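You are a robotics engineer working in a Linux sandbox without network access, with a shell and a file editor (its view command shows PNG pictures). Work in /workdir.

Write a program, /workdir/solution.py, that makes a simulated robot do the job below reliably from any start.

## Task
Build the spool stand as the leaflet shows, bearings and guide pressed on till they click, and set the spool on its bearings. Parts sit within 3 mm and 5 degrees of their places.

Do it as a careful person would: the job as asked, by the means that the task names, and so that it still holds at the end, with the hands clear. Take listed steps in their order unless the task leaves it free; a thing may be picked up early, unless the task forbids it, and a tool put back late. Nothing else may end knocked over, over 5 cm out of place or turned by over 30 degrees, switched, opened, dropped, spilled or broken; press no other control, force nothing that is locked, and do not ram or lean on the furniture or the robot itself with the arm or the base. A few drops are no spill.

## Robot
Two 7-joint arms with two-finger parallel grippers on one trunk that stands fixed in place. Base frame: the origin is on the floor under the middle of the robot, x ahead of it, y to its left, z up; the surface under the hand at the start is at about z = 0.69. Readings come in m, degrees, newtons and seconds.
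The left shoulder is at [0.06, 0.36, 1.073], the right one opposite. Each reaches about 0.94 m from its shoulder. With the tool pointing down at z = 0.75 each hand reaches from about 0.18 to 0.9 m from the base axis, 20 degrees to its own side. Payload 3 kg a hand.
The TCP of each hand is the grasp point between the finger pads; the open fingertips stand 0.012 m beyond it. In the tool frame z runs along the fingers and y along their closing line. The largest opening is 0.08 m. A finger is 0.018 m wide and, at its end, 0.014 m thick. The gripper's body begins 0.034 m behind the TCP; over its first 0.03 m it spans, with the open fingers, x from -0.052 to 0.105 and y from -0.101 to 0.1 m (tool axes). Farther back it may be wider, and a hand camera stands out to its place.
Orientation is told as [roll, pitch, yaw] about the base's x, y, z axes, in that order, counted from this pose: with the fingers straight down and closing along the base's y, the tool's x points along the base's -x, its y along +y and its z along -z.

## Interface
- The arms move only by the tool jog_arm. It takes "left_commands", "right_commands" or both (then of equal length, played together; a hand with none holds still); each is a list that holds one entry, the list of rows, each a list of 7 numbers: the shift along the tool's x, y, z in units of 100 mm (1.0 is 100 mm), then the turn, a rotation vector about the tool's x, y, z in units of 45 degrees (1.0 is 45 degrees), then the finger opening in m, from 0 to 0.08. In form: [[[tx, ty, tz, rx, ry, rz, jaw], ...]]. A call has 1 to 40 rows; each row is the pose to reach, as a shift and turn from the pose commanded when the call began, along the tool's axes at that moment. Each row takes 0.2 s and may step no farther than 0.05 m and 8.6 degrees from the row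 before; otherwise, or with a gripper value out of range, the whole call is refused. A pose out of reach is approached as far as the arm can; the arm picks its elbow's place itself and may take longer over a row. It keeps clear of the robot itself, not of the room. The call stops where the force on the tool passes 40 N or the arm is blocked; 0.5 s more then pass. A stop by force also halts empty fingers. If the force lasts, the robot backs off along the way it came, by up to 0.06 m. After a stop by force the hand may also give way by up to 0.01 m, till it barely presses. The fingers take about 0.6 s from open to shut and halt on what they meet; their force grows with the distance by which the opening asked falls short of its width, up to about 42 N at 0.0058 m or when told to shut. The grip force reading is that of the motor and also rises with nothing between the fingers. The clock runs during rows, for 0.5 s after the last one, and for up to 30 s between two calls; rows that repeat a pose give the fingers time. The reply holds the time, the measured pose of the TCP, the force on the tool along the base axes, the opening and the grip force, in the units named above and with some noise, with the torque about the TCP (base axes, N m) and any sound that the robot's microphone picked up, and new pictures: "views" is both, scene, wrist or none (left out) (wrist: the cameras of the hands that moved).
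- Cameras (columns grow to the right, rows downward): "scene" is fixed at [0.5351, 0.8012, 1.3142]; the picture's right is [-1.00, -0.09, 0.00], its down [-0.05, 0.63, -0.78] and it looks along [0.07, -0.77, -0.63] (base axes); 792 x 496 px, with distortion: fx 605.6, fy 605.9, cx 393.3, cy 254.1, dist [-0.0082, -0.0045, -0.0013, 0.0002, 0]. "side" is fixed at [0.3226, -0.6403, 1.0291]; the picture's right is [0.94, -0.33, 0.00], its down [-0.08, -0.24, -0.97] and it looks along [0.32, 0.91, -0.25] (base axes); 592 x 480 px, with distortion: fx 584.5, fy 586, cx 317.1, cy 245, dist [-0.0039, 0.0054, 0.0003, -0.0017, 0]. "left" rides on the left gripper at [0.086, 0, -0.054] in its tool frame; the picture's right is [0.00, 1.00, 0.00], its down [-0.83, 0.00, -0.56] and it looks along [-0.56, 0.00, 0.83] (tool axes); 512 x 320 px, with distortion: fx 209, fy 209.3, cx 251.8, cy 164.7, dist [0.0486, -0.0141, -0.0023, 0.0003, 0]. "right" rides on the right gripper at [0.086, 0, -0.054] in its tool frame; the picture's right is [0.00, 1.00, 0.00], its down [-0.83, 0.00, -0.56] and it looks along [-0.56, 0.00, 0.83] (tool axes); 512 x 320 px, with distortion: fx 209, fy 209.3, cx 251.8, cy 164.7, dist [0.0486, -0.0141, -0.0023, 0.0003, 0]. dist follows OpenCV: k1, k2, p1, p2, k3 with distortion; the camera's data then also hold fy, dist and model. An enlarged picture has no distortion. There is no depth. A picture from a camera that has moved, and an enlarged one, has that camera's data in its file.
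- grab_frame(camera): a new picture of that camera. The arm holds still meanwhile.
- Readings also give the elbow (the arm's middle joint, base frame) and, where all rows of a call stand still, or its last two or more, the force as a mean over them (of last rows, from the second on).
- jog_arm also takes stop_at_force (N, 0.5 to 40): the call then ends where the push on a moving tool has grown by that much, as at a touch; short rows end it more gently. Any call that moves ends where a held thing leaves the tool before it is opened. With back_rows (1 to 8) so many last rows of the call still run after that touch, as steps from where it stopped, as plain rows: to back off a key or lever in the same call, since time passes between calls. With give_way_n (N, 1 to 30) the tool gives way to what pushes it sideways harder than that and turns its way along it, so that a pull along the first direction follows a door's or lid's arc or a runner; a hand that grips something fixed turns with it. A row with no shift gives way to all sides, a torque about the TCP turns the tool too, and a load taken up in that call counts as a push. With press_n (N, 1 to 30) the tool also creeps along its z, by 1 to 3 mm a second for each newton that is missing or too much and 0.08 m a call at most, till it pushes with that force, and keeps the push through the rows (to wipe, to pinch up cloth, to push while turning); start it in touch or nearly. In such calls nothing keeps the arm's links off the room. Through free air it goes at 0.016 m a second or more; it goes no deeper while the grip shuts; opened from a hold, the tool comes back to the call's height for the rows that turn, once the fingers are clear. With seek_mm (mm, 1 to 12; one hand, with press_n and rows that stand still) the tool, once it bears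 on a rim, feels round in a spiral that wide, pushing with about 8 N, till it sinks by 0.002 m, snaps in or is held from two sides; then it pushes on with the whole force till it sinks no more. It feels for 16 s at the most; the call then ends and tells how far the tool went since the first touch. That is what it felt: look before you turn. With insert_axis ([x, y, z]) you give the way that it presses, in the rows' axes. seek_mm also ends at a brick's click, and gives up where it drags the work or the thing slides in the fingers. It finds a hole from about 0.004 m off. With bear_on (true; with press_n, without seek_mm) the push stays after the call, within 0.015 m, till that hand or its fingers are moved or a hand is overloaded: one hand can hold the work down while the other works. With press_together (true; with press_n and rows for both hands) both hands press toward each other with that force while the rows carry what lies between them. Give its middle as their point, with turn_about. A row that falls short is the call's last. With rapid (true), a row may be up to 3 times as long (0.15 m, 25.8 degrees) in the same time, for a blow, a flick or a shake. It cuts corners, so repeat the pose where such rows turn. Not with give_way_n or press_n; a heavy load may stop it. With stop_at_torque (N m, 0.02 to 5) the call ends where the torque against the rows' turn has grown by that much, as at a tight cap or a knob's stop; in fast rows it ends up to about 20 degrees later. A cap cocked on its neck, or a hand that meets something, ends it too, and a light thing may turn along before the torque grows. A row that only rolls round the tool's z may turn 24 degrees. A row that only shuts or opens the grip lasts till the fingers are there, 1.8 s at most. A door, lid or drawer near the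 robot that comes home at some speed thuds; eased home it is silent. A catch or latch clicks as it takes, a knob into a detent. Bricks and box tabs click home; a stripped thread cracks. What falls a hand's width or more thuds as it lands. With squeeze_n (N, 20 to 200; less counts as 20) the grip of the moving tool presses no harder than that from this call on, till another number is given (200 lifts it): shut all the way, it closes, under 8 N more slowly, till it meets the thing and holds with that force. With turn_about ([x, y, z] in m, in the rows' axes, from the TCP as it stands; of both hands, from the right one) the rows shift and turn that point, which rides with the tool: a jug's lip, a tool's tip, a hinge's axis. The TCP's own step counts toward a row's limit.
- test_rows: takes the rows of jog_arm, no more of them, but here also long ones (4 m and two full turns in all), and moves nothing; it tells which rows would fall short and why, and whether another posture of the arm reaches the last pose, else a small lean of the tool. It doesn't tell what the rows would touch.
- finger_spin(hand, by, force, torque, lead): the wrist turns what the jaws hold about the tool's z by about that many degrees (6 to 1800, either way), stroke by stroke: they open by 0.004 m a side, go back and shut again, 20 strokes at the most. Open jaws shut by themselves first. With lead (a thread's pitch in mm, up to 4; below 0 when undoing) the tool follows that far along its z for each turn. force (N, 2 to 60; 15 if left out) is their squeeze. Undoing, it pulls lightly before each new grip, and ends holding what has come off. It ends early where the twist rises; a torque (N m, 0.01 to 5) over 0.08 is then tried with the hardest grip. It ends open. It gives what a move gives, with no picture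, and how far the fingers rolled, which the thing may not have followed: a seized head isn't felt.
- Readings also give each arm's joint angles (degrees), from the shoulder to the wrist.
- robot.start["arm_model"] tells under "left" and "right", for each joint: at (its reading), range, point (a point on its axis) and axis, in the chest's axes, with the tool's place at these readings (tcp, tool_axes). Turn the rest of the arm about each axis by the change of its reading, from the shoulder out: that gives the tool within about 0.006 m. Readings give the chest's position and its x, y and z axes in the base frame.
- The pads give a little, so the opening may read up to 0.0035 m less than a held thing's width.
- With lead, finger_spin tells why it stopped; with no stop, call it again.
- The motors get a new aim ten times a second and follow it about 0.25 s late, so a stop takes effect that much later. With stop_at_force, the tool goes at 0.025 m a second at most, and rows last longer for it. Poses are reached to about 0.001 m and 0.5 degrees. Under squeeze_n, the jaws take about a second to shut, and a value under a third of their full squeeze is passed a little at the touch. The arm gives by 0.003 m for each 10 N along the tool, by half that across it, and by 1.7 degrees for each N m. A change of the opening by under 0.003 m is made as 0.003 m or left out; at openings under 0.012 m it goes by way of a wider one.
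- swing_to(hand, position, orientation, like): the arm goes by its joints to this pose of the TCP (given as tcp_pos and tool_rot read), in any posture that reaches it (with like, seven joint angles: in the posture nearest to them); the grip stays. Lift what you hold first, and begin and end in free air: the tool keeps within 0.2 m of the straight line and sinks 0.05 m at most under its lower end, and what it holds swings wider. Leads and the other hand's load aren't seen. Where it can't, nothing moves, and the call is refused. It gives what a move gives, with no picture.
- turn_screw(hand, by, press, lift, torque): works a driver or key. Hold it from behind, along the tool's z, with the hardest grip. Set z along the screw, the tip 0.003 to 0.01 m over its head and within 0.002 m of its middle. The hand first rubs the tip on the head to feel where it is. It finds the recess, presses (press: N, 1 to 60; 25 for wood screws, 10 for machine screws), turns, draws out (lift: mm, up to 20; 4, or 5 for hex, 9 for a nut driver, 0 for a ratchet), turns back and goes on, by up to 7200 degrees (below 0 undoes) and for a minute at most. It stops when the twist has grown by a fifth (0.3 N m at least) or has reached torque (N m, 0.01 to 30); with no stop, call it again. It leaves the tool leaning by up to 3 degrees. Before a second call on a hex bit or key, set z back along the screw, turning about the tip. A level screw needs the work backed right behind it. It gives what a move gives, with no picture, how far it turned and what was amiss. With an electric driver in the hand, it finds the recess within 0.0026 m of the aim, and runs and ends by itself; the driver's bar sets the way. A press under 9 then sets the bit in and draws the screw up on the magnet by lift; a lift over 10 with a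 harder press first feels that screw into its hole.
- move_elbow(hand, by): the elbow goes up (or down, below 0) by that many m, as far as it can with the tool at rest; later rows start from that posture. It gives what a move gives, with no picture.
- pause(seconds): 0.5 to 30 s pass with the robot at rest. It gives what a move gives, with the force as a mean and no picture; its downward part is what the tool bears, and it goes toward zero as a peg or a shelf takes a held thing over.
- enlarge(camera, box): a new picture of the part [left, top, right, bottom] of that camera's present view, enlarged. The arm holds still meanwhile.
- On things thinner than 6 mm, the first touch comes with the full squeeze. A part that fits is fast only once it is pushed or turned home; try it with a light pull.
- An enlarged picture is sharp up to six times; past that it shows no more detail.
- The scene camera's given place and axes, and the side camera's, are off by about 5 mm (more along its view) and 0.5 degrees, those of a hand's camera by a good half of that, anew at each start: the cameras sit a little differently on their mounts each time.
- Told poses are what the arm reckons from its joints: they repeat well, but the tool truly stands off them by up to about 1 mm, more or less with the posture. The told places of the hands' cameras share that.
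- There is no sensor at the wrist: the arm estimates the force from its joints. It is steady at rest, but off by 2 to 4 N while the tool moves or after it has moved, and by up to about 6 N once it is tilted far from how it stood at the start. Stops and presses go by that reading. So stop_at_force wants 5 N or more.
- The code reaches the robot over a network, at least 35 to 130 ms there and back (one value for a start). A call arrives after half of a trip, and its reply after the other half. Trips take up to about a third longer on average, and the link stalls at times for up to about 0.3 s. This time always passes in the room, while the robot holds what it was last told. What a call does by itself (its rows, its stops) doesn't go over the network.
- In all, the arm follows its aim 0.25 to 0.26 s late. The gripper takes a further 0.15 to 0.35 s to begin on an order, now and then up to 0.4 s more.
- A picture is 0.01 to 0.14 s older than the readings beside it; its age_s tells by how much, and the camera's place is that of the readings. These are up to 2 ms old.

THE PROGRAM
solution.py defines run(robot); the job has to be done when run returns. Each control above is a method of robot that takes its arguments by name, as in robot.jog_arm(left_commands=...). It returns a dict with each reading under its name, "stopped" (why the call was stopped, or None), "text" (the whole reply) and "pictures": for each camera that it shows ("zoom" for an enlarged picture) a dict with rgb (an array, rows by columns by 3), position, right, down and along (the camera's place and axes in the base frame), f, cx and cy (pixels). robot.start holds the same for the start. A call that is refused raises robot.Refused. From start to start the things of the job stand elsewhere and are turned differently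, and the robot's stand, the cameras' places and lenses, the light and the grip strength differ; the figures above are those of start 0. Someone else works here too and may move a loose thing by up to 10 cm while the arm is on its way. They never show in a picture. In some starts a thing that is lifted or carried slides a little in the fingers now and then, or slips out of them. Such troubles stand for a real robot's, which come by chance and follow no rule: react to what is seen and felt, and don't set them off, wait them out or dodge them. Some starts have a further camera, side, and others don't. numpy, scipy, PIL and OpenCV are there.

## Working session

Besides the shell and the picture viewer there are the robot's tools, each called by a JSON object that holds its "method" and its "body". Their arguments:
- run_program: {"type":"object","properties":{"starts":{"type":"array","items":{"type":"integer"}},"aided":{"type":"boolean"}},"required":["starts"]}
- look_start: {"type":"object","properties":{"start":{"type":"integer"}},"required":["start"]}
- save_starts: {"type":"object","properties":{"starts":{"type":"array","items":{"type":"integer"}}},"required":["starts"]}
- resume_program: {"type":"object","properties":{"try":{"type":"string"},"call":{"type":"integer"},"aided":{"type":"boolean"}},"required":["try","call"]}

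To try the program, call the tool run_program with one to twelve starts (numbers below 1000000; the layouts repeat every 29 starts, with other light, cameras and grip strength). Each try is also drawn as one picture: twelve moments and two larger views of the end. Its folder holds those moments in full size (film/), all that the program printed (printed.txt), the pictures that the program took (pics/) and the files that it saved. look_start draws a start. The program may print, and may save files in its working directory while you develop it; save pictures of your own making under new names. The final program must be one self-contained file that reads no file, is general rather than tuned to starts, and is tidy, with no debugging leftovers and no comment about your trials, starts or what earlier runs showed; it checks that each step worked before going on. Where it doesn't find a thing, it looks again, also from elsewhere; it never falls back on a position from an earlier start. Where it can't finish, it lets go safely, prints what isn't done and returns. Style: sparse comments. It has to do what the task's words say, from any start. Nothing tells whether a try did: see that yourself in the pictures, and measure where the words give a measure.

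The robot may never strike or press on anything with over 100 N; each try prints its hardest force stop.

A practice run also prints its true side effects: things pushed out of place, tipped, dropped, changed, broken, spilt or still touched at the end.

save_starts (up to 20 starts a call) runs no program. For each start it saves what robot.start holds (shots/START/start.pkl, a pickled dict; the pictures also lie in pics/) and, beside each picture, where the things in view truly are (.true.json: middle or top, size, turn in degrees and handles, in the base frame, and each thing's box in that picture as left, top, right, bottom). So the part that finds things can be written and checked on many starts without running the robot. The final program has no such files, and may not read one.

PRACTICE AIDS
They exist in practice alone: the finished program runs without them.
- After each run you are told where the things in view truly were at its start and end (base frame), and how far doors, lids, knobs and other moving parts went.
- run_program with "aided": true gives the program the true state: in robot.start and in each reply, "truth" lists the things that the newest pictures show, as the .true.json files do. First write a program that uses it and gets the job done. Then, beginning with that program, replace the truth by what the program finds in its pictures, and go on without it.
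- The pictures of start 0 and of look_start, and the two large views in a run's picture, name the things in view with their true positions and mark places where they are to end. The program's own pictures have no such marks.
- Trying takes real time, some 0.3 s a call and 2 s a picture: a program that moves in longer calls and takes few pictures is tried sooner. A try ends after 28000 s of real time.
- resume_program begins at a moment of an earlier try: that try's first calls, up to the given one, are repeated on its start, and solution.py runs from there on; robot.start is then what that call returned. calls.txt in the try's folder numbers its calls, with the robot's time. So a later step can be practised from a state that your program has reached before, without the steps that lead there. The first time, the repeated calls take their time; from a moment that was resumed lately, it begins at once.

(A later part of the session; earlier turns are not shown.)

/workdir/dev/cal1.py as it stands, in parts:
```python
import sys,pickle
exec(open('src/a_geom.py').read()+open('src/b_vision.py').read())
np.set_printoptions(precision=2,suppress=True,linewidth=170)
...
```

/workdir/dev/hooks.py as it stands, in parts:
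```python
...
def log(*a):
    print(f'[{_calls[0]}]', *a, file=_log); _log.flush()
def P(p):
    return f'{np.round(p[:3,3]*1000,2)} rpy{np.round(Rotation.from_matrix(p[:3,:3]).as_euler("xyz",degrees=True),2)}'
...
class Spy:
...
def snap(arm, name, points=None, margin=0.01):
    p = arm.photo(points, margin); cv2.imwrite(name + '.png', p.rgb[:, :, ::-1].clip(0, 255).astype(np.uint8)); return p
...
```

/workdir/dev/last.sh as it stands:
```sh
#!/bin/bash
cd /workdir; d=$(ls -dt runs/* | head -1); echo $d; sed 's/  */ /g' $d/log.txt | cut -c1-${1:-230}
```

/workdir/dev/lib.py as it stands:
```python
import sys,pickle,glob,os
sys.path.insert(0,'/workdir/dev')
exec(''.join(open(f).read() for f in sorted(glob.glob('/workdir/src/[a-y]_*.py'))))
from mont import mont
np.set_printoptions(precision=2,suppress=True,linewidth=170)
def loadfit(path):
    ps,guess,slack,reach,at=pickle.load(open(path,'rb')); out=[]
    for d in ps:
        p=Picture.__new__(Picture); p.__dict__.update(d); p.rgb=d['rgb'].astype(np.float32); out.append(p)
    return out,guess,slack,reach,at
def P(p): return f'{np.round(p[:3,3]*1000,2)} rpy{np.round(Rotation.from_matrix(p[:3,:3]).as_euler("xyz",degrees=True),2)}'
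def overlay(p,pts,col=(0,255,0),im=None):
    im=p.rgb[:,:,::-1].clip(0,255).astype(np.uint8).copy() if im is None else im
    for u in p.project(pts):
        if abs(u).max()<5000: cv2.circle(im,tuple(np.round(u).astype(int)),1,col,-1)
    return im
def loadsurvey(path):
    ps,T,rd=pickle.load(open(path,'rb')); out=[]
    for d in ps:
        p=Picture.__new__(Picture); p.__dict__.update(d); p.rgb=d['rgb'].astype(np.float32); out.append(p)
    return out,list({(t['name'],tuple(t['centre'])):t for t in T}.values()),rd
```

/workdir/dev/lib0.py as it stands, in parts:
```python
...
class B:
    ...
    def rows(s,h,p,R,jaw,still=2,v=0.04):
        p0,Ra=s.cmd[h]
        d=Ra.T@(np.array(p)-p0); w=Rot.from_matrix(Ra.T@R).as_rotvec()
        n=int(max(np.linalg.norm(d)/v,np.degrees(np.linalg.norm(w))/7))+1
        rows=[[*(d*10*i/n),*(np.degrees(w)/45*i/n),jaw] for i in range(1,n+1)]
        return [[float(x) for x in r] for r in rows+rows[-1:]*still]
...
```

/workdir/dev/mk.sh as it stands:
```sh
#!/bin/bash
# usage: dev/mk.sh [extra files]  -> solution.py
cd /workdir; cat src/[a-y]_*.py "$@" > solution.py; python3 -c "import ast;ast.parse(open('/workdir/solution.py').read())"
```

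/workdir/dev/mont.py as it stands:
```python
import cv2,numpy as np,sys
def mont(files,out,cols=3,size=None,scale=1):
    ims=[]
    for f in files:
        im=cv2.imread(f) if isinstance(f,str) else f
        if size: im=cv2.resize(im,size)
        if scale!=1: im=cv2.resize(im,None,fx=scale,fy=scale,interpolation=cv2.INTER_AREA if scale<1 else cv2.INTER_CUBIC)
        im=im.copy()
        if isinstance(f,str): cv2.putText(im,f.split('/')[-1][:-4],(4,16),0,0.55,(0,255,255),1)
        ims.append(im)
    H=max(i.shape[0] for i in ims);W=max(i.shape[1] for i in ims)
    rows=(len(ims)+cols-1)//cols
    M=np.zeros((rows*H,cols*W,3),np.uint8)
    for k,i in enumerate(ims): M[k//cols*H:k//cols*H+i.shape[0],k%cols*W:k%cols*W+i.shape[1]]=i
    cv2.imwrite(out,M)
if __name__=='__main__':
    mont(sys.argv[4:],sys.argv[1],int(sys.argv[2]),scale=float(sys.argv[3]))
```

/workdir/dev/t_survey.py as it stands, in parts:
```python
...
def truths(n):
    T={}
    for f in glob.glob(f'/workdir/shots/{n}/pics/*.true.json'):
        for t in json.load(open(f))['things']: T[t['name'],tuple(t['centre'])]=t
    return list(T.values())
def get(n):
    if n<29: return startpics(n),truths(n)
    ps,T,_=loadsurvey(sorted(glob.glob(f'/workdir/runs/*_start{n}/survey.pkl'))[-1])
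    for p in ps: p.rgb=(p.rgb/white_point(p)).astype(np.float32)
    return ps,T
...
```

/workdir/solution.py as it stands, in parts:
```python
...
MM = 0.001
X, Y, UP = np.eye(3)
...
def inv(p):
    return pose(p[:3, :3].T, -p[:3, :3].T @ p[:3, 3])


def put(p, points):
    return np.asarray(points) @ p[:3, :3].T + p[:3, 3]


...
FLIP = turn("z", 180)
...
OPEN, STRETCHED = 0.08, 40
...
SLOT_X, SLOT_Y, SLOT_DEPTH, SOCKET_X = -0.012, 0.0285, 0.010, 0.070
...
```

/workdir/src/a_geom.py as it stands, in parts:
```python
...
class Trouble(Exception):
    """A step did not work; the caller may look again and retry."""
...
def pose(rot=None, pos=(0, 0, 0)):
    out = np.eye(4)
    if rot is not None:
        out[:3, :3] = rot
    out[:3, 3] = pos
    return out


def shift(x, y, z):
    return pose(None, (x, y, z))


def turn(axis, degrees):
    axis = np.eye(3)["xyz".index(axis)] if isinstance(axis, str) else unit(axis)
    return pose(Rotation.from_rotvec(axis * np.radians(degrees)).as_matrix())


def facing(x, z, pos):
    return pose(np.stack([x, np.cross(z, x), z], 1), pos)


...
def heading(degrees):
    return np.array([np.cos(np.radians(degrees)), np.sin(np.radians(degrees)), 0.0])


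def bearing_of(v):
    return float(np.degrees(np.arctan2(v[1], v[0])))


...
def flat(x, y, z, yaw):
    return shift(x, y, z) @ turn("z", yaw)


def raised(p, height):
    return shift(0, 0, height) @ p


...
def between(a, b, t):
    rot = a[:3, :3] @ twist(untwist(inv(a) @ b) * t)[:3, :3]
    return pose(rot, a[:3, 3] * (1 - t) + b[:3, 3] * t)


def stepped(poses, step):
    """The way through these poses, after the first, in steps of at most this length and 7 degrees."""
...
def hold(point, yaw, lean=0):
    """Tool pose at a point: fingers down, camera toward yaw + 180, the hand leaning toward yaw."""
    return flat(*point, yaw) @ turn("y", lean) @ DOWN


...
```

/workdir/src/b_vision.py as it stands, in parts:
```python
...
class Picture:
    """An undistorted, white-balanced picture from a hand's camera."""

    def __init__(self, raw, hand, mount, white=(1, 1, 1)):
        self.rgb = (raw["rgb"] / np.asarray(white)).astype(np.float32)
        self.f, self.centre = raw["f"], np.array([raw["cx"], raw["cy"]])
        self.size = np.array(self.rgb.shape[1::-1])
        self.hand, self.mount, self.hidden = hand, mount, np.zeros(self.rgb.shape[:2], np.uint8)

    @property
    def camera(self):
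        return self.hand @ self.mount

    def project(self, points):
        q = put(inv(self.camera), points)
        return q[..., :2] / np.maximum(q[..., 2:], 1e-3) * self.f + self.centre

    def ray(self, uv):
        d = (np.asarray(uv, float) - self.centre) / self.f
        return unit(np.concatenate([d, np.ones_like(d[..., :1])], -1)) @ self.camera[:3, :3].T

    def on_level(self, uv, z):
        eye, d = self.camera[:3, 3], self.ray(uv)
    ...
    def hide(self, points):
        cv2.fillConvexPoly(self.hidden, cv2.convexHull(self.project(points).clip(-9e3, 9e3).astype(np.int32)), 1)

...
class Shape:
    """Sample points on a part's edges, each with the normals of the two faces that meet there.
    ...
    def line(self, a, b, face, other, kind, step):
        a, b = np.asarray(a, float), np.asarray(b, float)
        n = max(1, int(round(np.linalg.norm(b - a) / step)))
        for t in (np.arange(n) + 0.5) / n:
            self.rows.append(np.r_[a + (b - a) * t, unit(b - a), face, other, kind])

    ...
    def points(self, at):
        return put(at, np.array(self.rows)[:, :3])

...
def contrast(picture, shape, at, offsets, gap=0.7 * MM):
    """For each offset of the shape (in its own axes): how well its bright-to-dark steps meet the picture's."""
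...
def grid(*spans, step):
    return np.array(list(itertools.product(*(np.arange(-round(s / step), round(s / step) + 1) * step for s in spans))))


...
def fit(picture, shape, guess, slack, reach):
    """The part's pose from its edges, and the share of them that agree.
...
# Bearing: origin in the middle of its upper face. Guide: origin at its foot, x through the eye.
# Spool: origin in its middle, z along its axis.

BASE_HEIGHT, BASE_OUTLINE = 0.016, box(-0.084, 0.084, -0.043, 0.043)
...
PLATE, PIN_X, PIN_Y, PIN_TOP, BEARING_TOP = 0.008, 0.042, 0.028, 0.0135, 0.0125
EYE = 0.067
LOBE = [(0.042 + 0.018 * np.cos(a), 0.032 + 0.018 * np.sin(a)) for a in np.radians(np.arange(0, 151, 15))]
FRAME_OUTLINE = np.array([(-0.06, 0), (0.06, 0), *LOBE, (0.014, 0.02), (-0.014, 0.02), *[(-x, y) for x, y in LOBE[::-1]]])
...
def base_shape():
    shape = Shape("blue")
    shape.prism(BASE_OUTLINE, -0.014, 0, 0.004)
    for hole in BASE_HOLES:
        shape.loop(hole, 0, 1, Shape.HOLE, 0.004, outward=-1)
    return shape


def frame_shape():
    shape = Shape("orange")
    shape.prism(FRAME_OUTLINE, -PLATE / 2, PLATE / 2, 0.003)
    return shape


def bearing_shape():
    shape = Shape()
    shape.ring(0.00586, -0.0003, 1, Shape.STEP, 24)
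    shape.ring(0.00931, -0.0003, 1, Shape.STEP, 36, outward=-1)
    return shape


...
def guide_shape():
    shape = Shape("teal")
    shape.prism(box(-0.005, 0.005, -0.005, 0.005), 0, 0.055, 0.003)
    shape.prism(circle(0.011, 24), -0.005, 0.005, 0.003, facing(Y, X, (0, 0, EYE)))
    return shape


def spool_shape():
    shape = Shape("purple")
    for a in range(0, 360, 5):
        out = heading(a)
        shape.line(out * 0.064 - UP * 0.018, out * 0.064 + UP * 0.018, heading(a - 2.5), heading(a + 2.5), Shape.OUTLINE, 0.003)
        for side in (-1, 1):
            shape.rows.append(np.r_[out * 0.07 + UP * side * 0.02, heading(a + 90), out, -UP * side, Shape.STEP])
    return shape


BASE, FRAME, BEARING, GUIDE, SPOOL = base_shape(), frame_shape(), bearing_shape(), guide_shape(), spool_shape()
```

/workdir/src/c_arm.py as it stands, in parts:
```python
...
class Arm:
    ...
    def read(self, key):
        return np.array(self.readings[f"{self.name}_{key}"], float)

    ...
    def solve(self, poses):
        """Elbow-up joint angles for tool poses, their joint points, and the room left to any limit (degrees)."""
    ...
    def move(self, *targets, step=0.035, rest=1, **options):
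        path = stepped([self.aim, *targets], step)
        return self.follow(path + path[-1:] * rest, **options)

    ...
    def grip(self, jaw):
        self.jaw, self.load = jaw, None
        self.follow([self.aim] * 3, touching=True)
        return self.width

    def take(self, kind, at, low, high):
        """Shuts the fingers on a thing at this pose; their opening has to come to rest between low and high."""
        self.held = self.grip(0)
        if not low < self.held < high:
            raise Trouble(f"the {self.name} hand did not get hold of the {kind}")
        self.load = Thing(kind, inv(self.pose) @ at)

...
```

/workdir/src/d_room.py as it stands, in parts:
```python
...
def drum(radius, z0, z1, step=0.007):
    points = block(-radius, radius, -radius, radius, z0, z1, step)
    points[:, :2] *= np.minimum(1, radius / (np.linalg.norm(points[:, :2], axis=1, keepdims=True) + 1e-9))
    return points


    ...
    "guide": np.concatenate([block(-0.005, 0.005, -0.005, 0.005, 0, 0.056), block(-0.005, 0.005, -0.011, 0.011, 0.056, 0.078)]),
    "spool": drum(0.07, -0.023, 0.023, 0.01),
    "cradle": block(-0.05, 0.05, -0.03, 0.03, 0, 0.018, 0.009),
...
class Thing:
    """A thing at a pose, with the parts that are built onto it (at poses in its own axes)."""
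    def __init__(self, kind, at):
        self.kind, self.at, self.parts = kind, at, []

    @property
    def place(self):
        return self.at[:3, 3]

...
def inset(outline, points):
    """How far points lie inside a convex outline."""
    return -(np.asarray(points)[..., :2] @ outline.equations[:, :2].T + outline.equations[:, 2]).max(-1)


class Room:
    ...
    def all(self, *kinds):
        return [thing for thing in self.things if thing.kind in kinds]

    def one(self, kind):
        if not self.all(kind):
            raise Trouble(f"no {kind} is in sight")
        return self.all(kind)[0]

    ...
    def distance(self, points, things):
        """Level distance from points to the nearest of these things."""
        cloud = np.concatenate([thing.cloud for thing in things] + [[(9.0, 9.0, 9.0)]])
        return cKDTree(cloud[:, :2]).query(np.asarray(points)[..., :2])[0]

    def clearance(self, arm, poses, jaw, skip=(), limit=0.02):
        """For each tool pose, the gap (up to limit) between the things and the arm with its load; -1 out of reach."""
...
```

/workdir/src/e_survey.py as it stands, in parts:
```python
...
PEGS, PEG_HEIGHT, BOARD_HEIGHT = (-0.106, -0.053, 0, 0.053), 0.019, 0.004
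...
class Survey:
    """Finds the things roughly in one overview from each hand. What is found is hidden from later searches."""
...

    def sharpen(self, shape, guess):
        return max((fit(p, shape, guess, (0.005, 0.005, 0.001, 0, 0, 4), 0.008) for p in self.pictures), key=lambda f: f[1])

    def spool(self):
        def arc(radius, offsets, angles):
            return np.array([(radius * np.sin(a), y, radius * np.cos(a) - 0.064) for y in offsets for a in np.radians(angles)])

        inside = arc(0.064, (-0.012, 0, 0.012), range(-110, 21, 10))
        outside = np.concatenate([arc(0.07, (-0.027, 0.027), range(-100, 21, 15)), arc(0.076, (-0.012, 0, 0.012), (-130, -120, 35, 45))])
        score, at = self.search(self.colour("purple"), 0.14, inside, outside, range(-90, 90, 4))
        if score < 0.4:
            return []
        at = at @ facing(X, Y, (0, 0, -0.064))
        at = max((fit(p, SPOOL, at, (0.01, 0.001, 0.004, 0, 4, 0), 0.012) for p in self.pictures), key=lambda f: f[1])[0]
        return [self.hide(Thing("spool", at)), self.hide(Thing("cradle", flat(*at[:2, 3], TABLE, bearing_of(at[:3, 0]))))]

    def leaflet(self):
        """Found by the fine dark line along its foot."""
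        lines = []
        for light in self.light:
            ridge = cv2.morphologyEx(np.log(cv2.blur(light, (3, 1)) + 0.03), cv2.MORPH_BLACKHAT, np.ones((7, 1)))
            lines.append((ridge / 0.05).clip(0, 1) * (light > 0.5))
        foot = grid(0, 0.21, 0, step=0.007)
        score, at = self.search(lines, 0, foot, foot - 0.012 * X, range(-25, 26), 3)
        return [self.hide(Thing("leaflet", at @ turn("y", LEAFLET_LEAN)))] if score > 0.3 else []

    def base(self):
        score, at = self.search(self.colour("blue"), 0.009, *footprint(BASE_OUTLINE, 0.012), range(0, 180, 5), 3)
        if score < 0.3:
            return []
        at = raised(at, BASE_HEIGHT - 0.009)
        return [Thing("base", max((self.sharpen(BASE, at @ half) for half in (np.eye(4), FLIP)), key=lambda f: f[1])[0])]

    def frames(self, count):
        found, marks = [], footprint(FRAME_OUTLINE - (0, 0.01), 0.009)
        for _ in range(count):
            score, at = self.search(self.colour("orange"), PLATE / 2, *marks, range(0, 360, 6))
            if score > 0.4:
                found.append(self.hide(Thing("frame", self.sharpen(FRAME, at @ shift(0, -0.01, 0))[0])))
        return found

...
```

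```bash
cd /workdir; python3 - <<'EOF'
s=open('src/b_vision.py').read()
a=s.index('def spool_shape')
s=s[:a]+'''def spool_shape():
    shape = Shape("purple")
    for a in range(0, 360, 5):
        out, before, after, along = put(turn("x", 90), [heading(a + b) for b in (0, -2.5, 2.5, 90)])
        shape.line(out * 0.064 - Y * 0.018, out * 0.064 + Y * 0.018, before, after, Shape.OUTLINE, 0.003)
        for side in (-1, 1):
            shape.rows.append(np.r_[out * 0.07 + Y * side * 0.02, along, out, -Y * side, Shape.STEP])
    return shape


BASE, FRAME, BEARING, GUIDE, SPOOL = base_shape(), frame_shape(), bearing_shape(), guide_shape(), spool_shape()
SHAPES = {"base": BASE, "frame": FRAME, "bearing": BEARING, "guide": GUIDE, "spool": SPOOL}
'''
s=s.replace("# Spool: origin in its middle, z along its axis.","# Spool: origin in its middle, y along its axis.")
s=s.replace("EYE = 0.067\n","EYE, SOCKET_DEPTH, SPOOL_HEIGHT = 0.067, 0.010, 0.087\n")
open('src/b_vision.py','w').write(s)
s=open('src/d_room.py').read()
s=s.replace('"spool": drum(0.07, -0.023, 0.023, 0.01),','"spool": put(turn("x", 90), drum(0.07, -0.023, 0.023, 0.01)),')
s=s.replace('''        self.kind, self.at, self.parts = kind, at, []
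''','''        self.kind, self.at, self.parts = kind, at, []
        self.height = at[2, 3]
''').replace('''    @property
    def cloud(self):''','''    @property
    def level(self):
        return flat(*self.place[:2], self.height, bearing_of(self.at[:3, 0]))

    @property
    def cloud(self):''')
open('src/d_room.py','w').write(s)
s=open('src/e_survey.py').read()
a=s.index('        at = at @ facing(X, Y, (0, 0, -0.064))'); b=s.index('    def leaflet')
s=s[:a]+'''        spool = self.sharpen("spool", raised(at, -0.064))
        return [self.hide(spool), self.hide(Thing("cradle", raised(spool.level, TABLE - spool.height)))]

'''+s[b:]
a=s.index('    def sharpen'); b=s.index('    def spool')
s=s[:a]+'''    def sharpen(self, kind, *guesses):
        thing = Thing(kind, guesses[0])
        fits = [fit(p, SHAPES[kind], guess, (0.007, 0.007, 0, 0, 0, 4), 0.01) for p in self.pictures for guess in guesses]
        thing.at = max(fits, key=lambda f: f[1])[0]
        return thing

'''+s[b:]
s=s.replace('''[Thing("base", max((self.sharpen(BASE, at @ half) for half in (np.eye(4), FLIP)), key=lambda f: f[1])[0])]''','''[self.sharpen("base", at, at @ FLIP)]''')
s=s.replace('''self.hide(Thing("frame", self.sharpen(FRAME, at @ shift(0, -0.01, 0))[0]))''','''self.hide(self.sharpen("frame", at @ shift(0, -0.01, 0)))''')
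open('src/e_survey.py','w').write(s)
EOF
cat > src/f_hands.py <<'EOF'


# ---------------------------------------------------------------- looking, reaching, picking, pressing

REST = {"left": hold((0.45, 0.5, 1.0), 0), "right": hold((0.42, -0.48, 1.02), 0)}
OVERVIEW = {"left": (0.52, 0.24, 1.06), "right": (0.52, -0.12, 1.06)}
AGREEMENT = {"base": 0.35, "frame": 0.45, "bearing": 0.5, "guide": 0.3, "spool": 0.3}


def round_grasps(middle, depth):
    """Grasps from all round on an upright cylinder, whose middle comes this far beyond the TCP."""
    return [hold(middle, yaw, lean) @ shift(0, 0, -depth) for lean in (0, 7, -7, 14, 22) for yaw in range(0, 360, 15)]


def spot_bearing(picture, at, spans, step):
    """Where within these spans of a pose the picture shows a bearing, if it does."""
    offsets = grid(*spans, step=step)
    score = contrast(picture, BEARING, at, offsets)
    return at @ shift(*offsets[score.argmax()]) if score.max() > 0.55 else None


class Hands:
    def __init__(self, robot):
        readings = dict(robot.start)
        self.left, self.right = Arm(robot, "left", readings), Arm(robot, "right", readings)
        self.room = Room()

    def best(self, arm, poses, jaw, skip=(), least=0.003):
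        """The index of the tool pose that is best for coming down on: clear, well within reach and upright."""
        poses = np.array(poses)
        gaps = self.room.clearance(arm, [raised(p, h) for h in (0, 0.025, 0.05) for p in poses], jaw, skip)
        gaps = gaps.reshape(3, -1).min(0)
        q, _, room = arm.solve(poses)
        cost = (np.degrees(np.arccos((-poses[:, 2, 2]).clip(-1, 1))) + 0.02 * abs(q[:, 6] - arm.read("joint angles")[6])
                + 1.2 * (18 - room).clip(0) + 3000 * (0.013 - gaps).clip(0))
        if gaps.max() < least:
            raise Trouble(f"the {arm.name} hand has no room there")
        return int(np.where(gaps < least, np.inf, cost).argmin())

    def travel(self, arm, target, jaw=None):
        """To the target, crossing at the lowest height at which the hand and its load clear everything."""
        widest = max(arm.width, jaw or 0)
        below = 0.012 if arm.load is None else max(0.012, -min(put(p, arm.load.cloud)[:, 2].min() - p[2, 3] for p in (arm.aim, target)))
        for height in np.arange(TABLE + 0.032 + below, 1.12, 0.015):
            route = arm.route(target, height)
            if self.room.clearance(arm, [route[0], *stepped(route[:-1], 0.015)], widest).min() > 0.011:
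                if jaw is not None:
                    arm.move(route[0], rest=0, touching=True)
                    arm.jaw = jaw
                arm.move(*route, rest=2)
                return
        raise Trouble(f"the {arm.name} arm finds no clear way")

    def photo(self, arm, points, margin):
        picture = arm.photo(points, margin)
        if arm.load:
            picture.hide(put(picture.hand, arm.load.cloud))
        return picture

    def see(self, arm, thing, reach=0.012):
        """Corrects the pose of a resting thing from a close picture."""
        shape, at = SHAPES[thing.kind], thing.level
        picture = self.photo(arm, shape.points(at), reach + 0.004)
        for part in thing.parts if thing.kind == "base" else ():
            picture.hide(put(at, part.cloud))
        if thing.kind == "bearing":
            at, reach = spot_bearing(picture, at, (reach, reach, 0), 0.7 * MM), 0.0015
        share = 0
        if at is not None:
            at, share = fit(picture, shape, at, (reach / 2, reach / 2, MM, 0.4, 0.4, 4 * (thing.kind != "bearing")), reach)
        if share < AGREEMENT[thing.kind]:
            raise Trouble(f"the {thing.kind} is not where it was")
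        thing.at = at

    def see_load(self, arm):
        """Corrects the pose of what the hand holds. The pads keep it square to their closing line."""
        load, shape = arm.load, SHAPES[arm.load.kind]
        picture = arm.photo(shape.points(arm.pose @ load.at), 0.012)
        at, across = picture.hand @ load.at, abs(load.at[1, :3])
        slack, reach = np.r_[0.003 - 0.002 * across, 1 + 2.5 * across], 0.007
        if load.kind == "bearing":
            at, reach = spot_bearing(picture, at, (0.004, 0.004, 0.003), 0.7 * MM), 0.0015
            slack[5] = 0
        share = 0
        if at is not None:
            at, share = fit(picture, shape, at, slack, reach)
        if share < AGREEMENT[load.kind]:
            raise Trouble(f"the {load.kind} does not sit as it should in the {arm.name} hand")
        load.at = inv(picture.hand) @ at

    def lower(self, arm, target, force=10, step=0.004):
        """Goes down until it touches. Returns how far above the target the hand ends."""
        arm.move(target, step=step, stop_at_force=force)
        return arm.pose[2, 3] - target[2, 3]

    def pick(self, thing, grasps, jaw, widths, beside=()):
        """The left hand takes a thing by the best of these grasps (in the thing's axes) and lifts it."""
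        arm = self.left
        grasp = grasps[self.best(arm, [thing.level @ g for g in grasps], jaw, [thing, *beside])]
        hover = thing.cloud[:, 2].max() + 0.03 - (thing.level @ grasp)[2, 3]
        self.travel(arm, raised(thing.level @ grasp, hover), jaw)
        self.see(arm, thing)
        arm.move(raised(thing.level @ grasp, hover - 0.008))
        if self.lower(arm, thing.level @ grasp) > 0.0025:
            raise Trouble(f"the fingers touched something on their way to the {thing.kind}")
        arm.take(thing.kind, thing.level @ inv(thing.level @ grasp) @ arm.pose if False else thing.level, *widths)
        self.room.things.remove(thing)
        arm.move(raised(arm.aim, 0.03), step=0.006)

    def let_go(self, arm, jaw, rise=0.03):
        arm.grip(jaw)
        arm.move(raised(arm.aim, rise), step=0.01)

    def press(self, top, yaws, force, skip):
        """Presses on a part with the fingertips. Returns whether it clicked, and how far above top it stayed."""
        arm, tools = self.left, [hold(top + UP * 0.012, yaw) for yaw in yaws]
        tool = tools[self.best(arm, tools, 0.012, skip)]
        self.travel(arm, raised(tool, 0.024), 0.012)
        arm.sounds = ""
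        arm.move(raised(tool, 0.012), step=0.004, stop_at_force=force)
        beyond = 0.004 + force * 0.0004
        left_over = self.lower(arm, raised(tool, -beyond), force, MM) - beyond
        arm.move(raised(tool, 0.03), step=0.01)
        return "snap" in arm.sounds or "click" in arm.sounds, left_over
EOF
sed -i 's/thing.level @ inv(thing.level @ grasp) @ arm.pose if False else thing.level/thing.level/' src/f_hands.py
cat > src/g_push.py <<'EOF'


# ---------------------------------------------------------------- pushing the base, which is too wide to grip

PUSH_GAP = 0.009


def push_holds(yaw, side):
    """Tool poses, from the base's middle on the table, with both fingertips against one of its sides."""
    ahead, holds = heading(yaw + 90 * side), []
    for lean, flip in itertools.product((0, 12, -10, 24, 33), (0, 180)):
        tool = hold((0, 0, 0), yaw + 90 * side + flip, lean)
        finger = put(tool, [(x, 0, z) for x in (-0.009, 0.009) for z in np.linspace(-0.012, 0.012, 13)])
        lift = 0.003 - finger[:, 2].min()
        front = (finger[finger[:, 2] + lift < BASE_HEIGHT] @ ahead).max()
        holds.append(shift(*(UP * lift - ahead * (front + BASE_OUTLINE[2, side % 2]))) @ tool)
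    return holds


def plan_push(room, arm, goals):
    """The first of the fewest straight pushes that take the base to one of the goals.

    Returns the tool's poses behind the base, at it and at the end, and the opening."""
    base = room.one("base")
    yaw, start = bearing_of(base.at[:3, 0]), np.r_[base.place[:2], TABLE]
    outline, goals = base.cloud[::3, :2] - start[:2], cKDTree(goals)
    others = cKDTree(np.concatenate([t.cloud[:, :2] for t in room.things if t is not base]))
    least = min(0.01, others.query(start[:2] + outline)[0].min() - MM)
    sides = []
    for side in range(4):
        holds, jaw, back = push_holds(yaw, side), (0.05, OPEN)[side % 2], shift(*heading(yaw + 90 * side) * -PUSH_GAP)
        sides.append((side, holds, jaw, back))

    def pushes_from(place):
        for side, holds, jaw, back in sides:
            entries = [shift(*place + UP * h) @ back @ tool for tool in holds for h in (0, 0.03, 0.06)]
            clear = room.clearance(arm, entries, jaw, [base]).reshape(-1, 3).min(1) > 0.006
            usable = [tool for tool, ok in zip(holds, clear) if ok]
            for skew in (0, -13, 13) if usable else ():
                ray = place + np.outer(np.arange(1, 36) * 0.01, heading(yaw + 90 * side + skew))
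                free = (others.query(ray[:, None, :2] + outline)[0].min(1) > least) & (inset(room.top, ray) > 0.07)
                ray = ray[np.logical_and.accumulate(free)]
                if len(ray):
                    gaps = room.clearance(arm, [shift(*end) @ tool for tool in usable for end in ray], jaw, [base])
                    for tool, clear in zip(usable, gaps.reshape(len(usable), -1) > 0.005):
                        for end in ray[np.logical_and.accumulate(clear)]:
                            yield end, (shift(*place) @ back @ tool, shift(*place) @ tool, shift(*end) @ tool, jaw)

    frontier, visited = [(start, None)], [start]
    for _ in range(7):
        reached = [(end, first or push) for place, first in frontier for end, push in pushes_from(place)]
        reached.sort(key=lambda r: max(goals.query(r[0])[0], 0.007))
        if reached and goals.query(reached[0][0])[0] < 0.0071:
            return reached[0][1]
        frontier = []
        for end, first in reached:
            if len(frontier) < 6 and np.linalg.norm(np.array(visited) - end, axis=1).min() > 0.018:
                frontier.append((end, first))
                visited.append(end)
    raise Trouble("there is no way to push the base within reach")
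EOF
cat > dev/t_plan.py <<'EOF'
from t_survey import *
def room_of(n):
    room=Room(); T=truths(n); pics,_=get(n+29 if n<12 else n); S=Survey(pics); S.spool(); room.top=S.top; room.things=S.leaflet()
    for t in T:
        c=t['centre']; nm=t['name']
        if 'base' in nm: room.things.append(Thing('base',flat(*c[:2],0.706,t['yaw'])))
        if 'frame' in nm: room.things.append(Thing('frame',flat(*c[:2],0.694,t['yaw'])@shift(0,-0.025,0)))
        if 'sample' in nm: room.things+=[Thing('spool',flat(*c,t['yaw'])),Thing('cradle',flat(*c[:2],0.69,t['yaw']))]
        if 'guide' in nm: room.things.append(Thing('guide',flat(*c[:2],0.694,t['yaw'])))
        if 'board' in nm:
            B=flat(*c[:2],0.694,t['yaw']); room.things+=[Thing('board',B)]+[Thing('bearing',B@shift(x,0,0.015)) for x in PEGS]
    return room
if __name__=='__main__':
    out={n:room_of(n) for n in range(29)}
    pickle.dump({n:(r.top,[(t.kind,t.at) for t in r.things]) for n,r in out.items()},open('rooms.pkl','wb'))
EOF
cd dev; python3 t_plan.py; cat > t_plan2.py <<'EOF'
from lib import *
import time
rooms=pickle.load(open('rooms.pkl','rb'))
def hands(n):
    st=pickle.load(open(f'/workdir/shots/{n}/start.pkl','rb')); H=Hands(type('R',(),{'start':st})); H.room.top=rooms[n][0]; H.room.things=[Thing(*t) for t in rooms[n][1]]; return H
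def desc(p): return f'{np.degrees(np.arccos(-p[2,2])):.0f}'
if __name__=='__main__':
  for n in map(int,sys.argv[1:]):
    H=hands(n); room=H.room; L=H.left; out=[]
    def tryb(name,poses,jaw,skip):
        try: p=poses[H.best(L,poses,jaw,skip)]; out.append(f'{name}{desc(p)}/{room.clearance(L,[p],jaw,skip)[0]*1000:.0f}/{L.solve(p)[2][0]:.0f}')
        except Trouble: out.append(name+' NONE')
    for f in room.all('frame'):
        tryb('f',[f.at@g for s in(-1,1) for g in round_grasps((s*PIN_X,PIN_Y,0.0095),0.0085)],0.028,[f]); room.things.remove(f)
    spots=grid(0.3,0.5,0,step=0.01)+(0.7,0.3,TABLE); spots=spots[(inset(room.top,spots)>0.1)&(np.linalg.norm((spots-L.shoulder)[:,:2],axis=1)<0.69)]
    goals=spots[(room.distance(spots,room.all('spool','leaflet','guide'))>0.17)&(room.distance(spots,room.all('board'))>0.13)]
    base=room.one('base'); t0=time.time(); out.append('|')
    try:
        for k in range(8):
            if np.linalg.norm((goals-base.place)[:,:2],axis=1).min()<0.015: break
            a,b,c,jaw=plan_push(room,L,goals); base.at=shift(*(c-b)[:3,3])@base.at; out.append(f'{np.linalg.norm((c-b)[:3,3])*100:.0f}@{desc(b)}')
    except Trouble: out.append('NOPUSH')
    out.append(f'{time.time()-t0:.0f}s {base.place[:2]} |')
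    for b in room.all('bearing'):
        tryb('b',[b.at@g for g in round_grasps((0,0,-0.0035),0.008)],0.04,[b,room.one('board')]); room.things.remove(b)
    g=room.one('guide'); tryb('g',[g.at@hold((0,0,0.06),y,l) for y in(90,-90) for l in range(-20,46,5)],0.034,[g]); room.things.remove(g)
    s=room.one('spool'); tryb('s',[s.at@turn('y',l*0.5)@hold((0,0,0.054),0,l*0.5)@f for f in(np.eye(4),FLIP) for l in range(-70,71,5)],0.075,[s])
    print(n,*out)
EOF
python3 t_plan2.py $(seq 0 14) > /tmp/a.txt & python3 t_plan2.py $(seq 15 28) > /tmp/b.txt; wait; cat /tmp/a.txt /tmp/b.txt
```

```text
0 fnan/20/51 fnan/20/43 | 0s [0.71 0.13] | b0/17/48 b0/17/52 b0/17/54 b22/3/38 g15/12/43 s5/20/23
1 fnan/20/44 f0/20/45 | 4@24 6@0 4@12 8s [0.71 0.14] | b0/17/48 b0/17/51 b0/17/55 b22/7/49 g0/20/54 s30/20/14
2 f0/20/48 f0/20/15 | NOPUSH 2s [ 0.77 -0.09] | b0/17/51 b0/17/48 b0/17/44 b22/7/25 g0/20/29 s NONE
3 f0/20/52 f0/20/29 | NOPUSH 2s [ 0.76 -0.05] | b0/17/49 b0/17/44 b0/17/36 b22/6/35 g20/20/14 s NONE
4 f0/20/50 f0/20/18 | 5@0 3@33 5@0 4@33 21@33 13s [0.67 0.29] | b0/17/54 b0/17/54 b0/17/51 b22/6/42 g0/20/48 s20/20/15
5 fnan/20/49 f0/20/42 | 6@24 15@33 3s [0.69 0.27] | b0/17/55 b0/17/52 b0/17/48 b NONE g0/12/39 s20/20/20
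6 f0/20/39 f0/20/47 | 29@nan 0s [0.67 0.31] | b0/17/54 b0/17/50 b0/17/46 b NONE g0/16/32 s15/20/15
7 f0/20/54 f0/20/37 | NOPUSH 2s [ 0.77 -0.01] | b0/17/52 b0/17/49 b0/17/46 b22/6/31 g0/20/38 s40/20/7
8 f0/20/55 f0/20/39 | NOPUSH 0s [0.8  0.07] | b0/17/45 b0/17/43 b0/17/40 b22/7/20 g0/20/24 s30/20/20
9 f0/20/46 f0/20/44 | 12@0 0s [0.68 0.24] | b0/17/42 b0/17/47 b0/17/51 b22/6/16 g0/7/57 s0/20/39
10 f0/20/52 f0/20/55 | NOPUSH 1s [0.74 0.06] | b0/17/55 b0/17/53 b0/17/50 b22/7/41 g0/20/46 s15/20/17
11 f0/20/55 f0/20/42 | 32@10 0s [0.74 0.42] | b0/17/55 b0/17/52 b0/17/48 b22/7/37 g0/13/41 s25/20/15
12 f0/20/55 f0/20/31 | NOPUSH 2s [0.8  0.04] | b0/17/47 b0/17/42 b0/15/35 b NONE g10/16/15 s35/20/12
13 f0/20/55 f0/20/23 | NOPUSH 0s [ 0.8  -0.07] | b0/17/44 b0/17/39 b0/17/24 b22/7/32 g25/19/7 s NONE
14 f0/20/49 f0/20/13 | NOPUSH 0s [ 0.74 -0.07] | b0/17/49 b0/17/46 b0/17/41 b22/7/40 g0/20/19 s NONE
15 f0/20/52 f0/20/44 | NOPUSH 0s [ 0.81 -0.1 ] | b0/17/38 b0/17/28 b0/17/13 b22/6/29 g30/20/14 s NONE
16 f0/20/43 f0/20/43 | NOPUSH 1s [0.73 0.04] | b0/17/54 b0/17/55 b0/17/53 b22/6/45 g0/20/53 s15/20/14
17 f0/20/50 f0/20/38 | NOPUSH 0s [ 0.76 -0.03] | b0/17/46 b0/17/43 b0/17/39 b22/6/39 g0/20/15 s35/20/17
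18 f0/20/39 f0/20/54 | NOPUSH 0s [0.74 0.08] | b0/17/55 b0/15/52 b0/17/50 b22/6/33 g0/20/47 s5/20/14
19 f0/20/51 f0/20/48 | 8@33 12@0 4s [0.7  0.31] | b0/17/53 b0/17/50 b0/17/45 b NONE g10/14/37 s30/20/19
20 f0/20/51 f0/20/48 | 6@0 0s [0.67 0.08] | b0/17/51 b0/17/55 b0/17/52 b NONE g15/13/46 snan/20/26
21 f0/20/34 f0/20/54 | 6@12 11@10 9@10 5s [0.64 0.2 ] | b0/17/52 b0/17/51 b0/17/49 b22/6/38 g0/20/49 s0/20/16
22 f0/20/47 fnan/20/33 | NOPUSH 3s [0.79 0.02] | b0/17/44 b0/17/40 b0/17/32 b22/7/36 g10/20/16 s NONE
23 f0/20/50 f0/20/31 | 6@24 3@0 3s [0.72 0.2 ] | b0/17/49 b0/17/52 b0/17/55 b NONE g0/20/54 s0/20/30
24 f0/20/54 f0/20/39 | 10@33 14@0 4s [0.73 0.28] | b0/17/54 b0/17/55 b0/17/52 b22/8/44 g0/20/51 s30/20/17
25 f0/20/47 f0/20/46 | 9@24 2@0 4s [0.69 0.1 ] | b0/17/55 b0/17/52 b0/17/48 b22/7/39 g0/20/38 s40/20/11
26 f0/20/47 f0/20/42 | NOPUSH 1s [0.8  0.02] | b0/17/41 b0/17/34 b0/17/18 b NONE g30/20/10 s NONE
27 f0/20/45 f0/20/53 | 4@24 9@12 3s [0.73 0.2 ] | b0/17/40 b0/17/32 b0/17/19 b22/6/31 g20/20/12 s NONE
28 f0/20/48 f0/19/34 | 9@24 7@0 3s [0.72 0.21] | b0/17/54 b0/17/51 b0/17/47 b NONE g5/14/40 s10/20/20/workdir/dev/t_plan2.py:6: RuntimeWarning: invalid value encountered in arccos
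  def desc(p): return f'{np.degrees(np.arccos(-p[2,2])):.0f}'
/workdir/dev/t_plan2.py:6: RuntimeWarning: invalid value encountered in arccos
  def desc(p): return f'{np.degrees(np.arccos(-p[2,2])):.0f}'
```

```bash
cd /workdir; cat > dev/x_drag.py <<'EOF'

def run(robot):
    robot=Spy(robot); H=Hands(robot); L,R=H.left,H.right
    R.move(REST['right'])
    def base():
        r=robot.enlarge(camera='scene',box=[100,100,600,480]); t=[t for t in r['truth'] if 'base' in t['name']][0]; log('BASE',t['centre'],t['yaw']); return flat(*t['centre'][:2],0.706,t['yaw'])
    for k,(lean,depth,d,dy) in enumerate(((30,0.002,(0,-0.03,0),0),(30,0.002,(0,0.03,0),0),(30,0.002,(-0.04,0,0),0),(40,0.002,(-0.04,0,0),0),(22,0.002,(-0.03,-0.03,0),0),(30,0.002,(0,0,0),-30),(30,0.005,(0.04,0,0),0))):
        B=base(); L.jaw=0.08
        g=B@hold((SLOT_X,-SLOT_Y,0),-90,lean)@shift(0.009,0,-0.012)
        L.move(*L.route(raised(g,0.006),0.77),rest=2)
        L.move(raised(g,-0.008),step=0.001,stop_at_force=6); log('dip',(g[2,3]-L.pose[2,3])*1000)
        if k==0: r=robot.enlarge(camera='side',box=[200,200,400,360]); snap(L,'hook',put(B,(SLOT_X,-SLOT_Y,0)),0.06)
        t=raised(L.aim,-depth); L.move(t,touching=True,rest=3)
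        B2=B@flat(*d,dy); log('WANT',P(B2))
        L.move(*[between(B,B2,j/6)@inv(B)@t for j in range(1,7)],step=0.004,touching=True,rest=2)
        L.move(raised(L.aim,0.025))
    base()
EOF
dev/mk.sh dev/hooks.py dev/x_drag.py
```

```text
(no output)
```

{"method": "run_program", "body": {"starts": [0], "aided": true}}

```text
start 0: the program crashed; ended at 32 s after 15 calls; force stops 1, the hardest at 40 N; side effects: sp base is still touched; picture: runs/018_start0/film.png
truly, at the start (base frame, m): stand base middle [0.706, 0.13, 0.698], turned -111.0 degrees; side frame middle [0.541, 0.195, 0.699], turned -16.0 degrees; side frame middle [0.603, 0.361, 0.699], turned 157.0 degrees; sample spool middle [0.668, -0.139, 0.766], turned -11.0 degrees; ball bearing middle [0.527, 0.108, 0.705], turned -82.0 degrees; ball bearing middle [0.534, 0.056, 0.705], turned -82.0 degrees; ball bearing middle [0.541, 0.003, 0.705], turned -82.0 degrees; ball bearing middle [0.548, -0.049, 0.705], turned -82.0 degrees; filament guide middle [0.555, -0.102, 0.733], turned -82.0 degrees; spool cradle middle [0.668, -0.139, 0.698], turned -11.0 degrees; peg board middle [0.541, 0.003, 0.699], turned -82.0 degrees
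truly, at the end (base frame, m): stand base middle [0.693, 0.134, 0.698], turned -111.0 degrees; side frame middle [0.541, 0.195, 0.699], turned -16.0 degrees; side frame middle [0.603, 0.361, 0.699], turned 157.0 degrees; sample spool middle [0.668, -0.139, 0.766], turned -11.0 degrees; ball bearing middle [0.527, 0.108, 0.705], turned -82.0 degrees; ball bearing middle [0.534, 0.056, 0.705], turned -82.0 degrees; ball bearing middle [0.541, 0.003, 0.705], turned -82.0 degrees; ball bearing middle [0.548, -0.049, 0.705], turned -82.0 degrees; filament guide middle [0.555, -0.102, 0.733], turned -82.0 degrees; peg board middle [0.541, 0.003, 0.699], turned -82.0 degrees; spool cradle middle [0.668, -0.139, 0.698], turned -11.0 degrees; leaflet middle [0.969, 0.079, 0.823], turned -97.0 degrees; roller middle [0.765, -0.539, 0.749], turned -90.0 degrees
Traceback (most recent call last):
  File "solution.py", line 1012, in run
    L.move(*[between(B,B2,j/6)@inv(B)@t for j in range(1,7)],step=0.004,touching=True,rest=2)
    ~~~~~~^^^^^^^^^^^^^^^^^^^^^^^^^^^^^^^^^^^^^^^^^^^^^^^^^^^^^^^^^^^^^^^^^^^^^^^^^^^^^^^^^^^
  File "solution.py", line 461, in move
    return self.follow(path + path[-1:] * rest, **options)
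           ~~~~~~~~~~~^^^^^^^^^^^^^^^^^^^^^^^^^^^^^^^^^^^^
  File "solution.py", line 453, in follow
    raise Trouble(f"the {self.name} arm was stopped: {reply['stopped']}")
<run_path>.Trouble: the left arm was stopped: stopped in row 8 (left hand): the force on the tool passed its limit at 40 N (the readings are from after the stop); the commanded pose is now the measured one
```

```bash
cd /workdir; dev/last.sh 150
```

```text
runs/018_start0
[1] jog r t=3.0 [ 419.7 -480.4 1019.7] [0. 0. 0.] F [ 0.4 -0.3 1.2] w 0.08 
[2] BASE [0.706, 0.13, 0.698] -111.0
[3] jog l t=9.5 [644.1 197.5 820.4] [ 14.7 18.4 -153.6] F [-1.2 1.4 0.8] w 0.08 
[4] jog l t=12.5 [685.3 150.9 726.9] [ 0.1 29.9 159.2] F [-1.7 0.7 1.1] w 0.08 
[5] jog l t=16.1 [685.6 151. 717.6] [ 0.1 29.9 159.2] F [-1.1 -0.6 0.1] w 0.08 {'stop_at_force': 6} stopped in row 15 (left hand): touch
[5] dip 3.2923048454132076
[8] jog l t=17.7 [685.7 151. 717.6] [ 0.1 30. 159.2] F [-2. -0.2 3.8] w 0.08 
[8] WANT [677.99 140.75 706. ] rpy[ 0. 0. -111.]
[9] jog l t=21.2 [659. 160.8 718.2] [ 0.1 30.3 159.2] F [ 3.7 -0.4 6.2] w 0.08 
[10] jog l t=22.3 [657.7 161.2 740.5] [ 0.1 29.9 159.2] F [-1.4 -0.7 0.1] w 0.08 
[11] BASE [0.682, 0.139, 0.698] -111.0
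[12] jog l t=24.8 [660.8 159.9 727. ] [ 0.2 30.1 159. ] F [-2. 0.1 0.3] w 0.08 
[13] jog l t=28.2 [660.9 160. 717.6] [ 0. 30.1 159. ] F [-1.5 0.7 0.1] w 0.08 {'stop_at_force': 6} stopped in row 14 (left hand): touch
[13] dip 3.2923048454132076
[14] jog l t=29.6 [661. 160. 717.5] [ 0. 30.2 159. ] F [-2.3 1.4 3.4] w 0.08 
[14] WANT [710.01 128.25 706. ] rpy[ 0. 0. -111.]
[15] jog l t=31.6 [673.6 154.7 718.4] [ 0.1 30.1 159. ] F [-3.1 -0.6 1.5] w 0.08 stopped in row 8 (left hand): the force on the tool passed its limit 
```

```bash
cd /workdir; cat > dev/x_drag.py <<'EOF'

def run(robot):
    robot=Spy(robot); H=Hands(robot); L,R=H.left,H.right
    R.move(REST['right'])
    def base():
        r=robot.enlarge(camera='scene',box=[100,100,600,480]); t=[t for t in r['truth'] if 'base' in t['name']][0]; log('BASE',t['centre'],t['yaw']); return flat(*t['centre'][:2],0.706,t['yaw'])
    for k,(side,lean,skew,dist,dy,off) in enumerate(((-1,30,45,0.05,0,0),(1,20,-45,0.05,0,0),(-1,42,-70,0.06,0,0),(1,30,80,0.06,0,0),(-1,30,0,0.04,30,0.002),(1,22,0,0.04,-30,-0.002),(-1,16,-30,0.04,0,0))):
        B=base(); L.jaw=0.08
        g=B@hold((SLOT_X,side*SLOT_Y+off,0),90*side,lean)@shift(0.009,0,-0.012)
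        try:
            L.move(*L.route(raised(g,0.006),0.77),rest=2)
            L.move(raised(g,-0.008),step=0.001,stop_at_force=6); log('dip',(g[2,3]-L.pose[2,3])*1000)
            t=L.aim
            B2=B@flat(*heading(90*side+skew)*dist,dy); log('WANT',P(B2))
            L.move(*[between(B,B2,j/6)@inv(B)@t for j in range(1,7)],step=0.004,touching=True,rest=1,stop_at_force=15)
        except Trouble as e: log(e)
        L.move(raised(L.aim,0.025))
    base()
EOF
dev/mk.sh dev/hooks.py dev/x_drag.py
```

```text
(no output)
```

{"method": "run_program", "body": {"starts": [0], "aided": true}}

```text
start 0: the program crashed; ended at 53 s after 19 calls; force stops 0; side effects: none; picture: runs/019_start0/film.png
truly, at the start (base frame, m): stand base middle [0.706, 0.13, 0.698], turned -111.0 degrees; side frame middle [0.541, 0.195, 0.699], turned -16.0 degrees; side frame middle [0.603, 0.361, 0.699], turned 157.0 degrees; sample spool middle [0.668, -0.139, 0.766], turned -11.0 degrees; ball bearing middle [0.527, 0.108, 0.705], turned -82.0 degrees; ball bearing middle [0.534, 0.056, 0.705], turned -82.0 degrees; ball bearing middle [0.541, 0.003, 0.705], turned -82.0 degrees; ball bearing middle [0.548, -0.049, 0.705], turned -82.0 degrees; filament guide middle [0.555, -0.102, 0.733], turned -82.0 degrees; spool cradle middle [0.668, -0.139, 0.698], turned -11.0 degrees; peg board middle [0.541, 0.003, 0.699], turned -82.0 degrees
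truly, at the end (base frame, m): stand base middle [0.684, 0.077, 0.698], turned -111.0 degrees; side frame middle [0.541, 0.195, 0.699], turned -16.0 degrees; side frame middle [0.603, 0.361, 0.699], turned 157.0 degrees; sample spool middle [0.668, -0.139, 0.766], turned -11.0 degrees; ball bearing middle [0.527, 0.108, 0.705], turned -82.0 degrees; ball bearing middle [0.534, 0.056, 0.705], turned -82.0 degrees; ball bearing middle [0.541, 0.003, 0.705], turned -82.0 degrees; ball bearing middle [0.548, -0.049, 0.705], turned -82.0 degrees; filament guide middle [0.555, -0.102, 0.733], turned -82.0 degrees; peg board middle [0.541, 0.003, 0.699], turned -82.0 degrees; spool cradle middle [0.668, -0.139, 0.698], turned -11.0 degrees; leaflet middle [0.969, 0.079, 0.823], turned -97.0 degrees; roller middle [0.765, -0.539, 0.749], turned -90.0 degrees
Traceback (most recent call last):
  File "solution.py", line 1014, in run
    L.move(raised(L.aim,0.025))
    ~~~~~~^^^^^^^^^^^^^^^^^^^^^
  File "solution.py", line 461, in move
    return self.follow(path + path[-1:] * rest, **options)
           ~~~~~~~~~~~^^^^^^^^^^^^^^^^^^^^^^^^^^^^^^^^^^^^
  File "solution.py", line 456, in follow
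    raise Trouble(f"the {self.name} arm fell short")
<run_path>.Trouble: the left arm fell short
```

```bash
cd /workdir; dev/last.sh 150 | grep -E "BASE|WANT|dip|force': 15|arm"
```

```text
[2] BASE [0.706, 0.13, 0.698] -111.0
[5] dip 3.2923048454132076
[5] WANT [660.32 109.66 706. ] rpy[ 0. 0. -111.]
[6] jog l t=20.5 [639.2 130.7 718.1] [ 0.2 30. 159.3] F [-1.4 0.2 1.8] w 0.08 {'stop_at_force': 15} 
[8] BASE [0.665, 0.115, 0.698] -111.0
[11] dip 2.0544927393618684
[11] WANT [685.34 69.32 706. ] rpy[ 0. 0. -111.]
[12] jog l t=36.5 [712.1 71.7 718.1] [ 0.1 20.1 -21.1] F [0. 0.4 1.2] w 0.08 {'stop_at_force': 15} 
[14] BASE [0.684, 0.077, 0.698] -111.0
[17] dip 4.9399133629584036
[17] WANT [685.05 136.99 706. ] rpy[ 0. 0. -111.]
[18] jog l t=51.6 [661.3 102.5 717.1] [ -0.2 42. 158.6] F [-2.6 0.5 -1.6] w 0.08 {'stop_at_force': 15} left hand out of reach, approached as far as th
```

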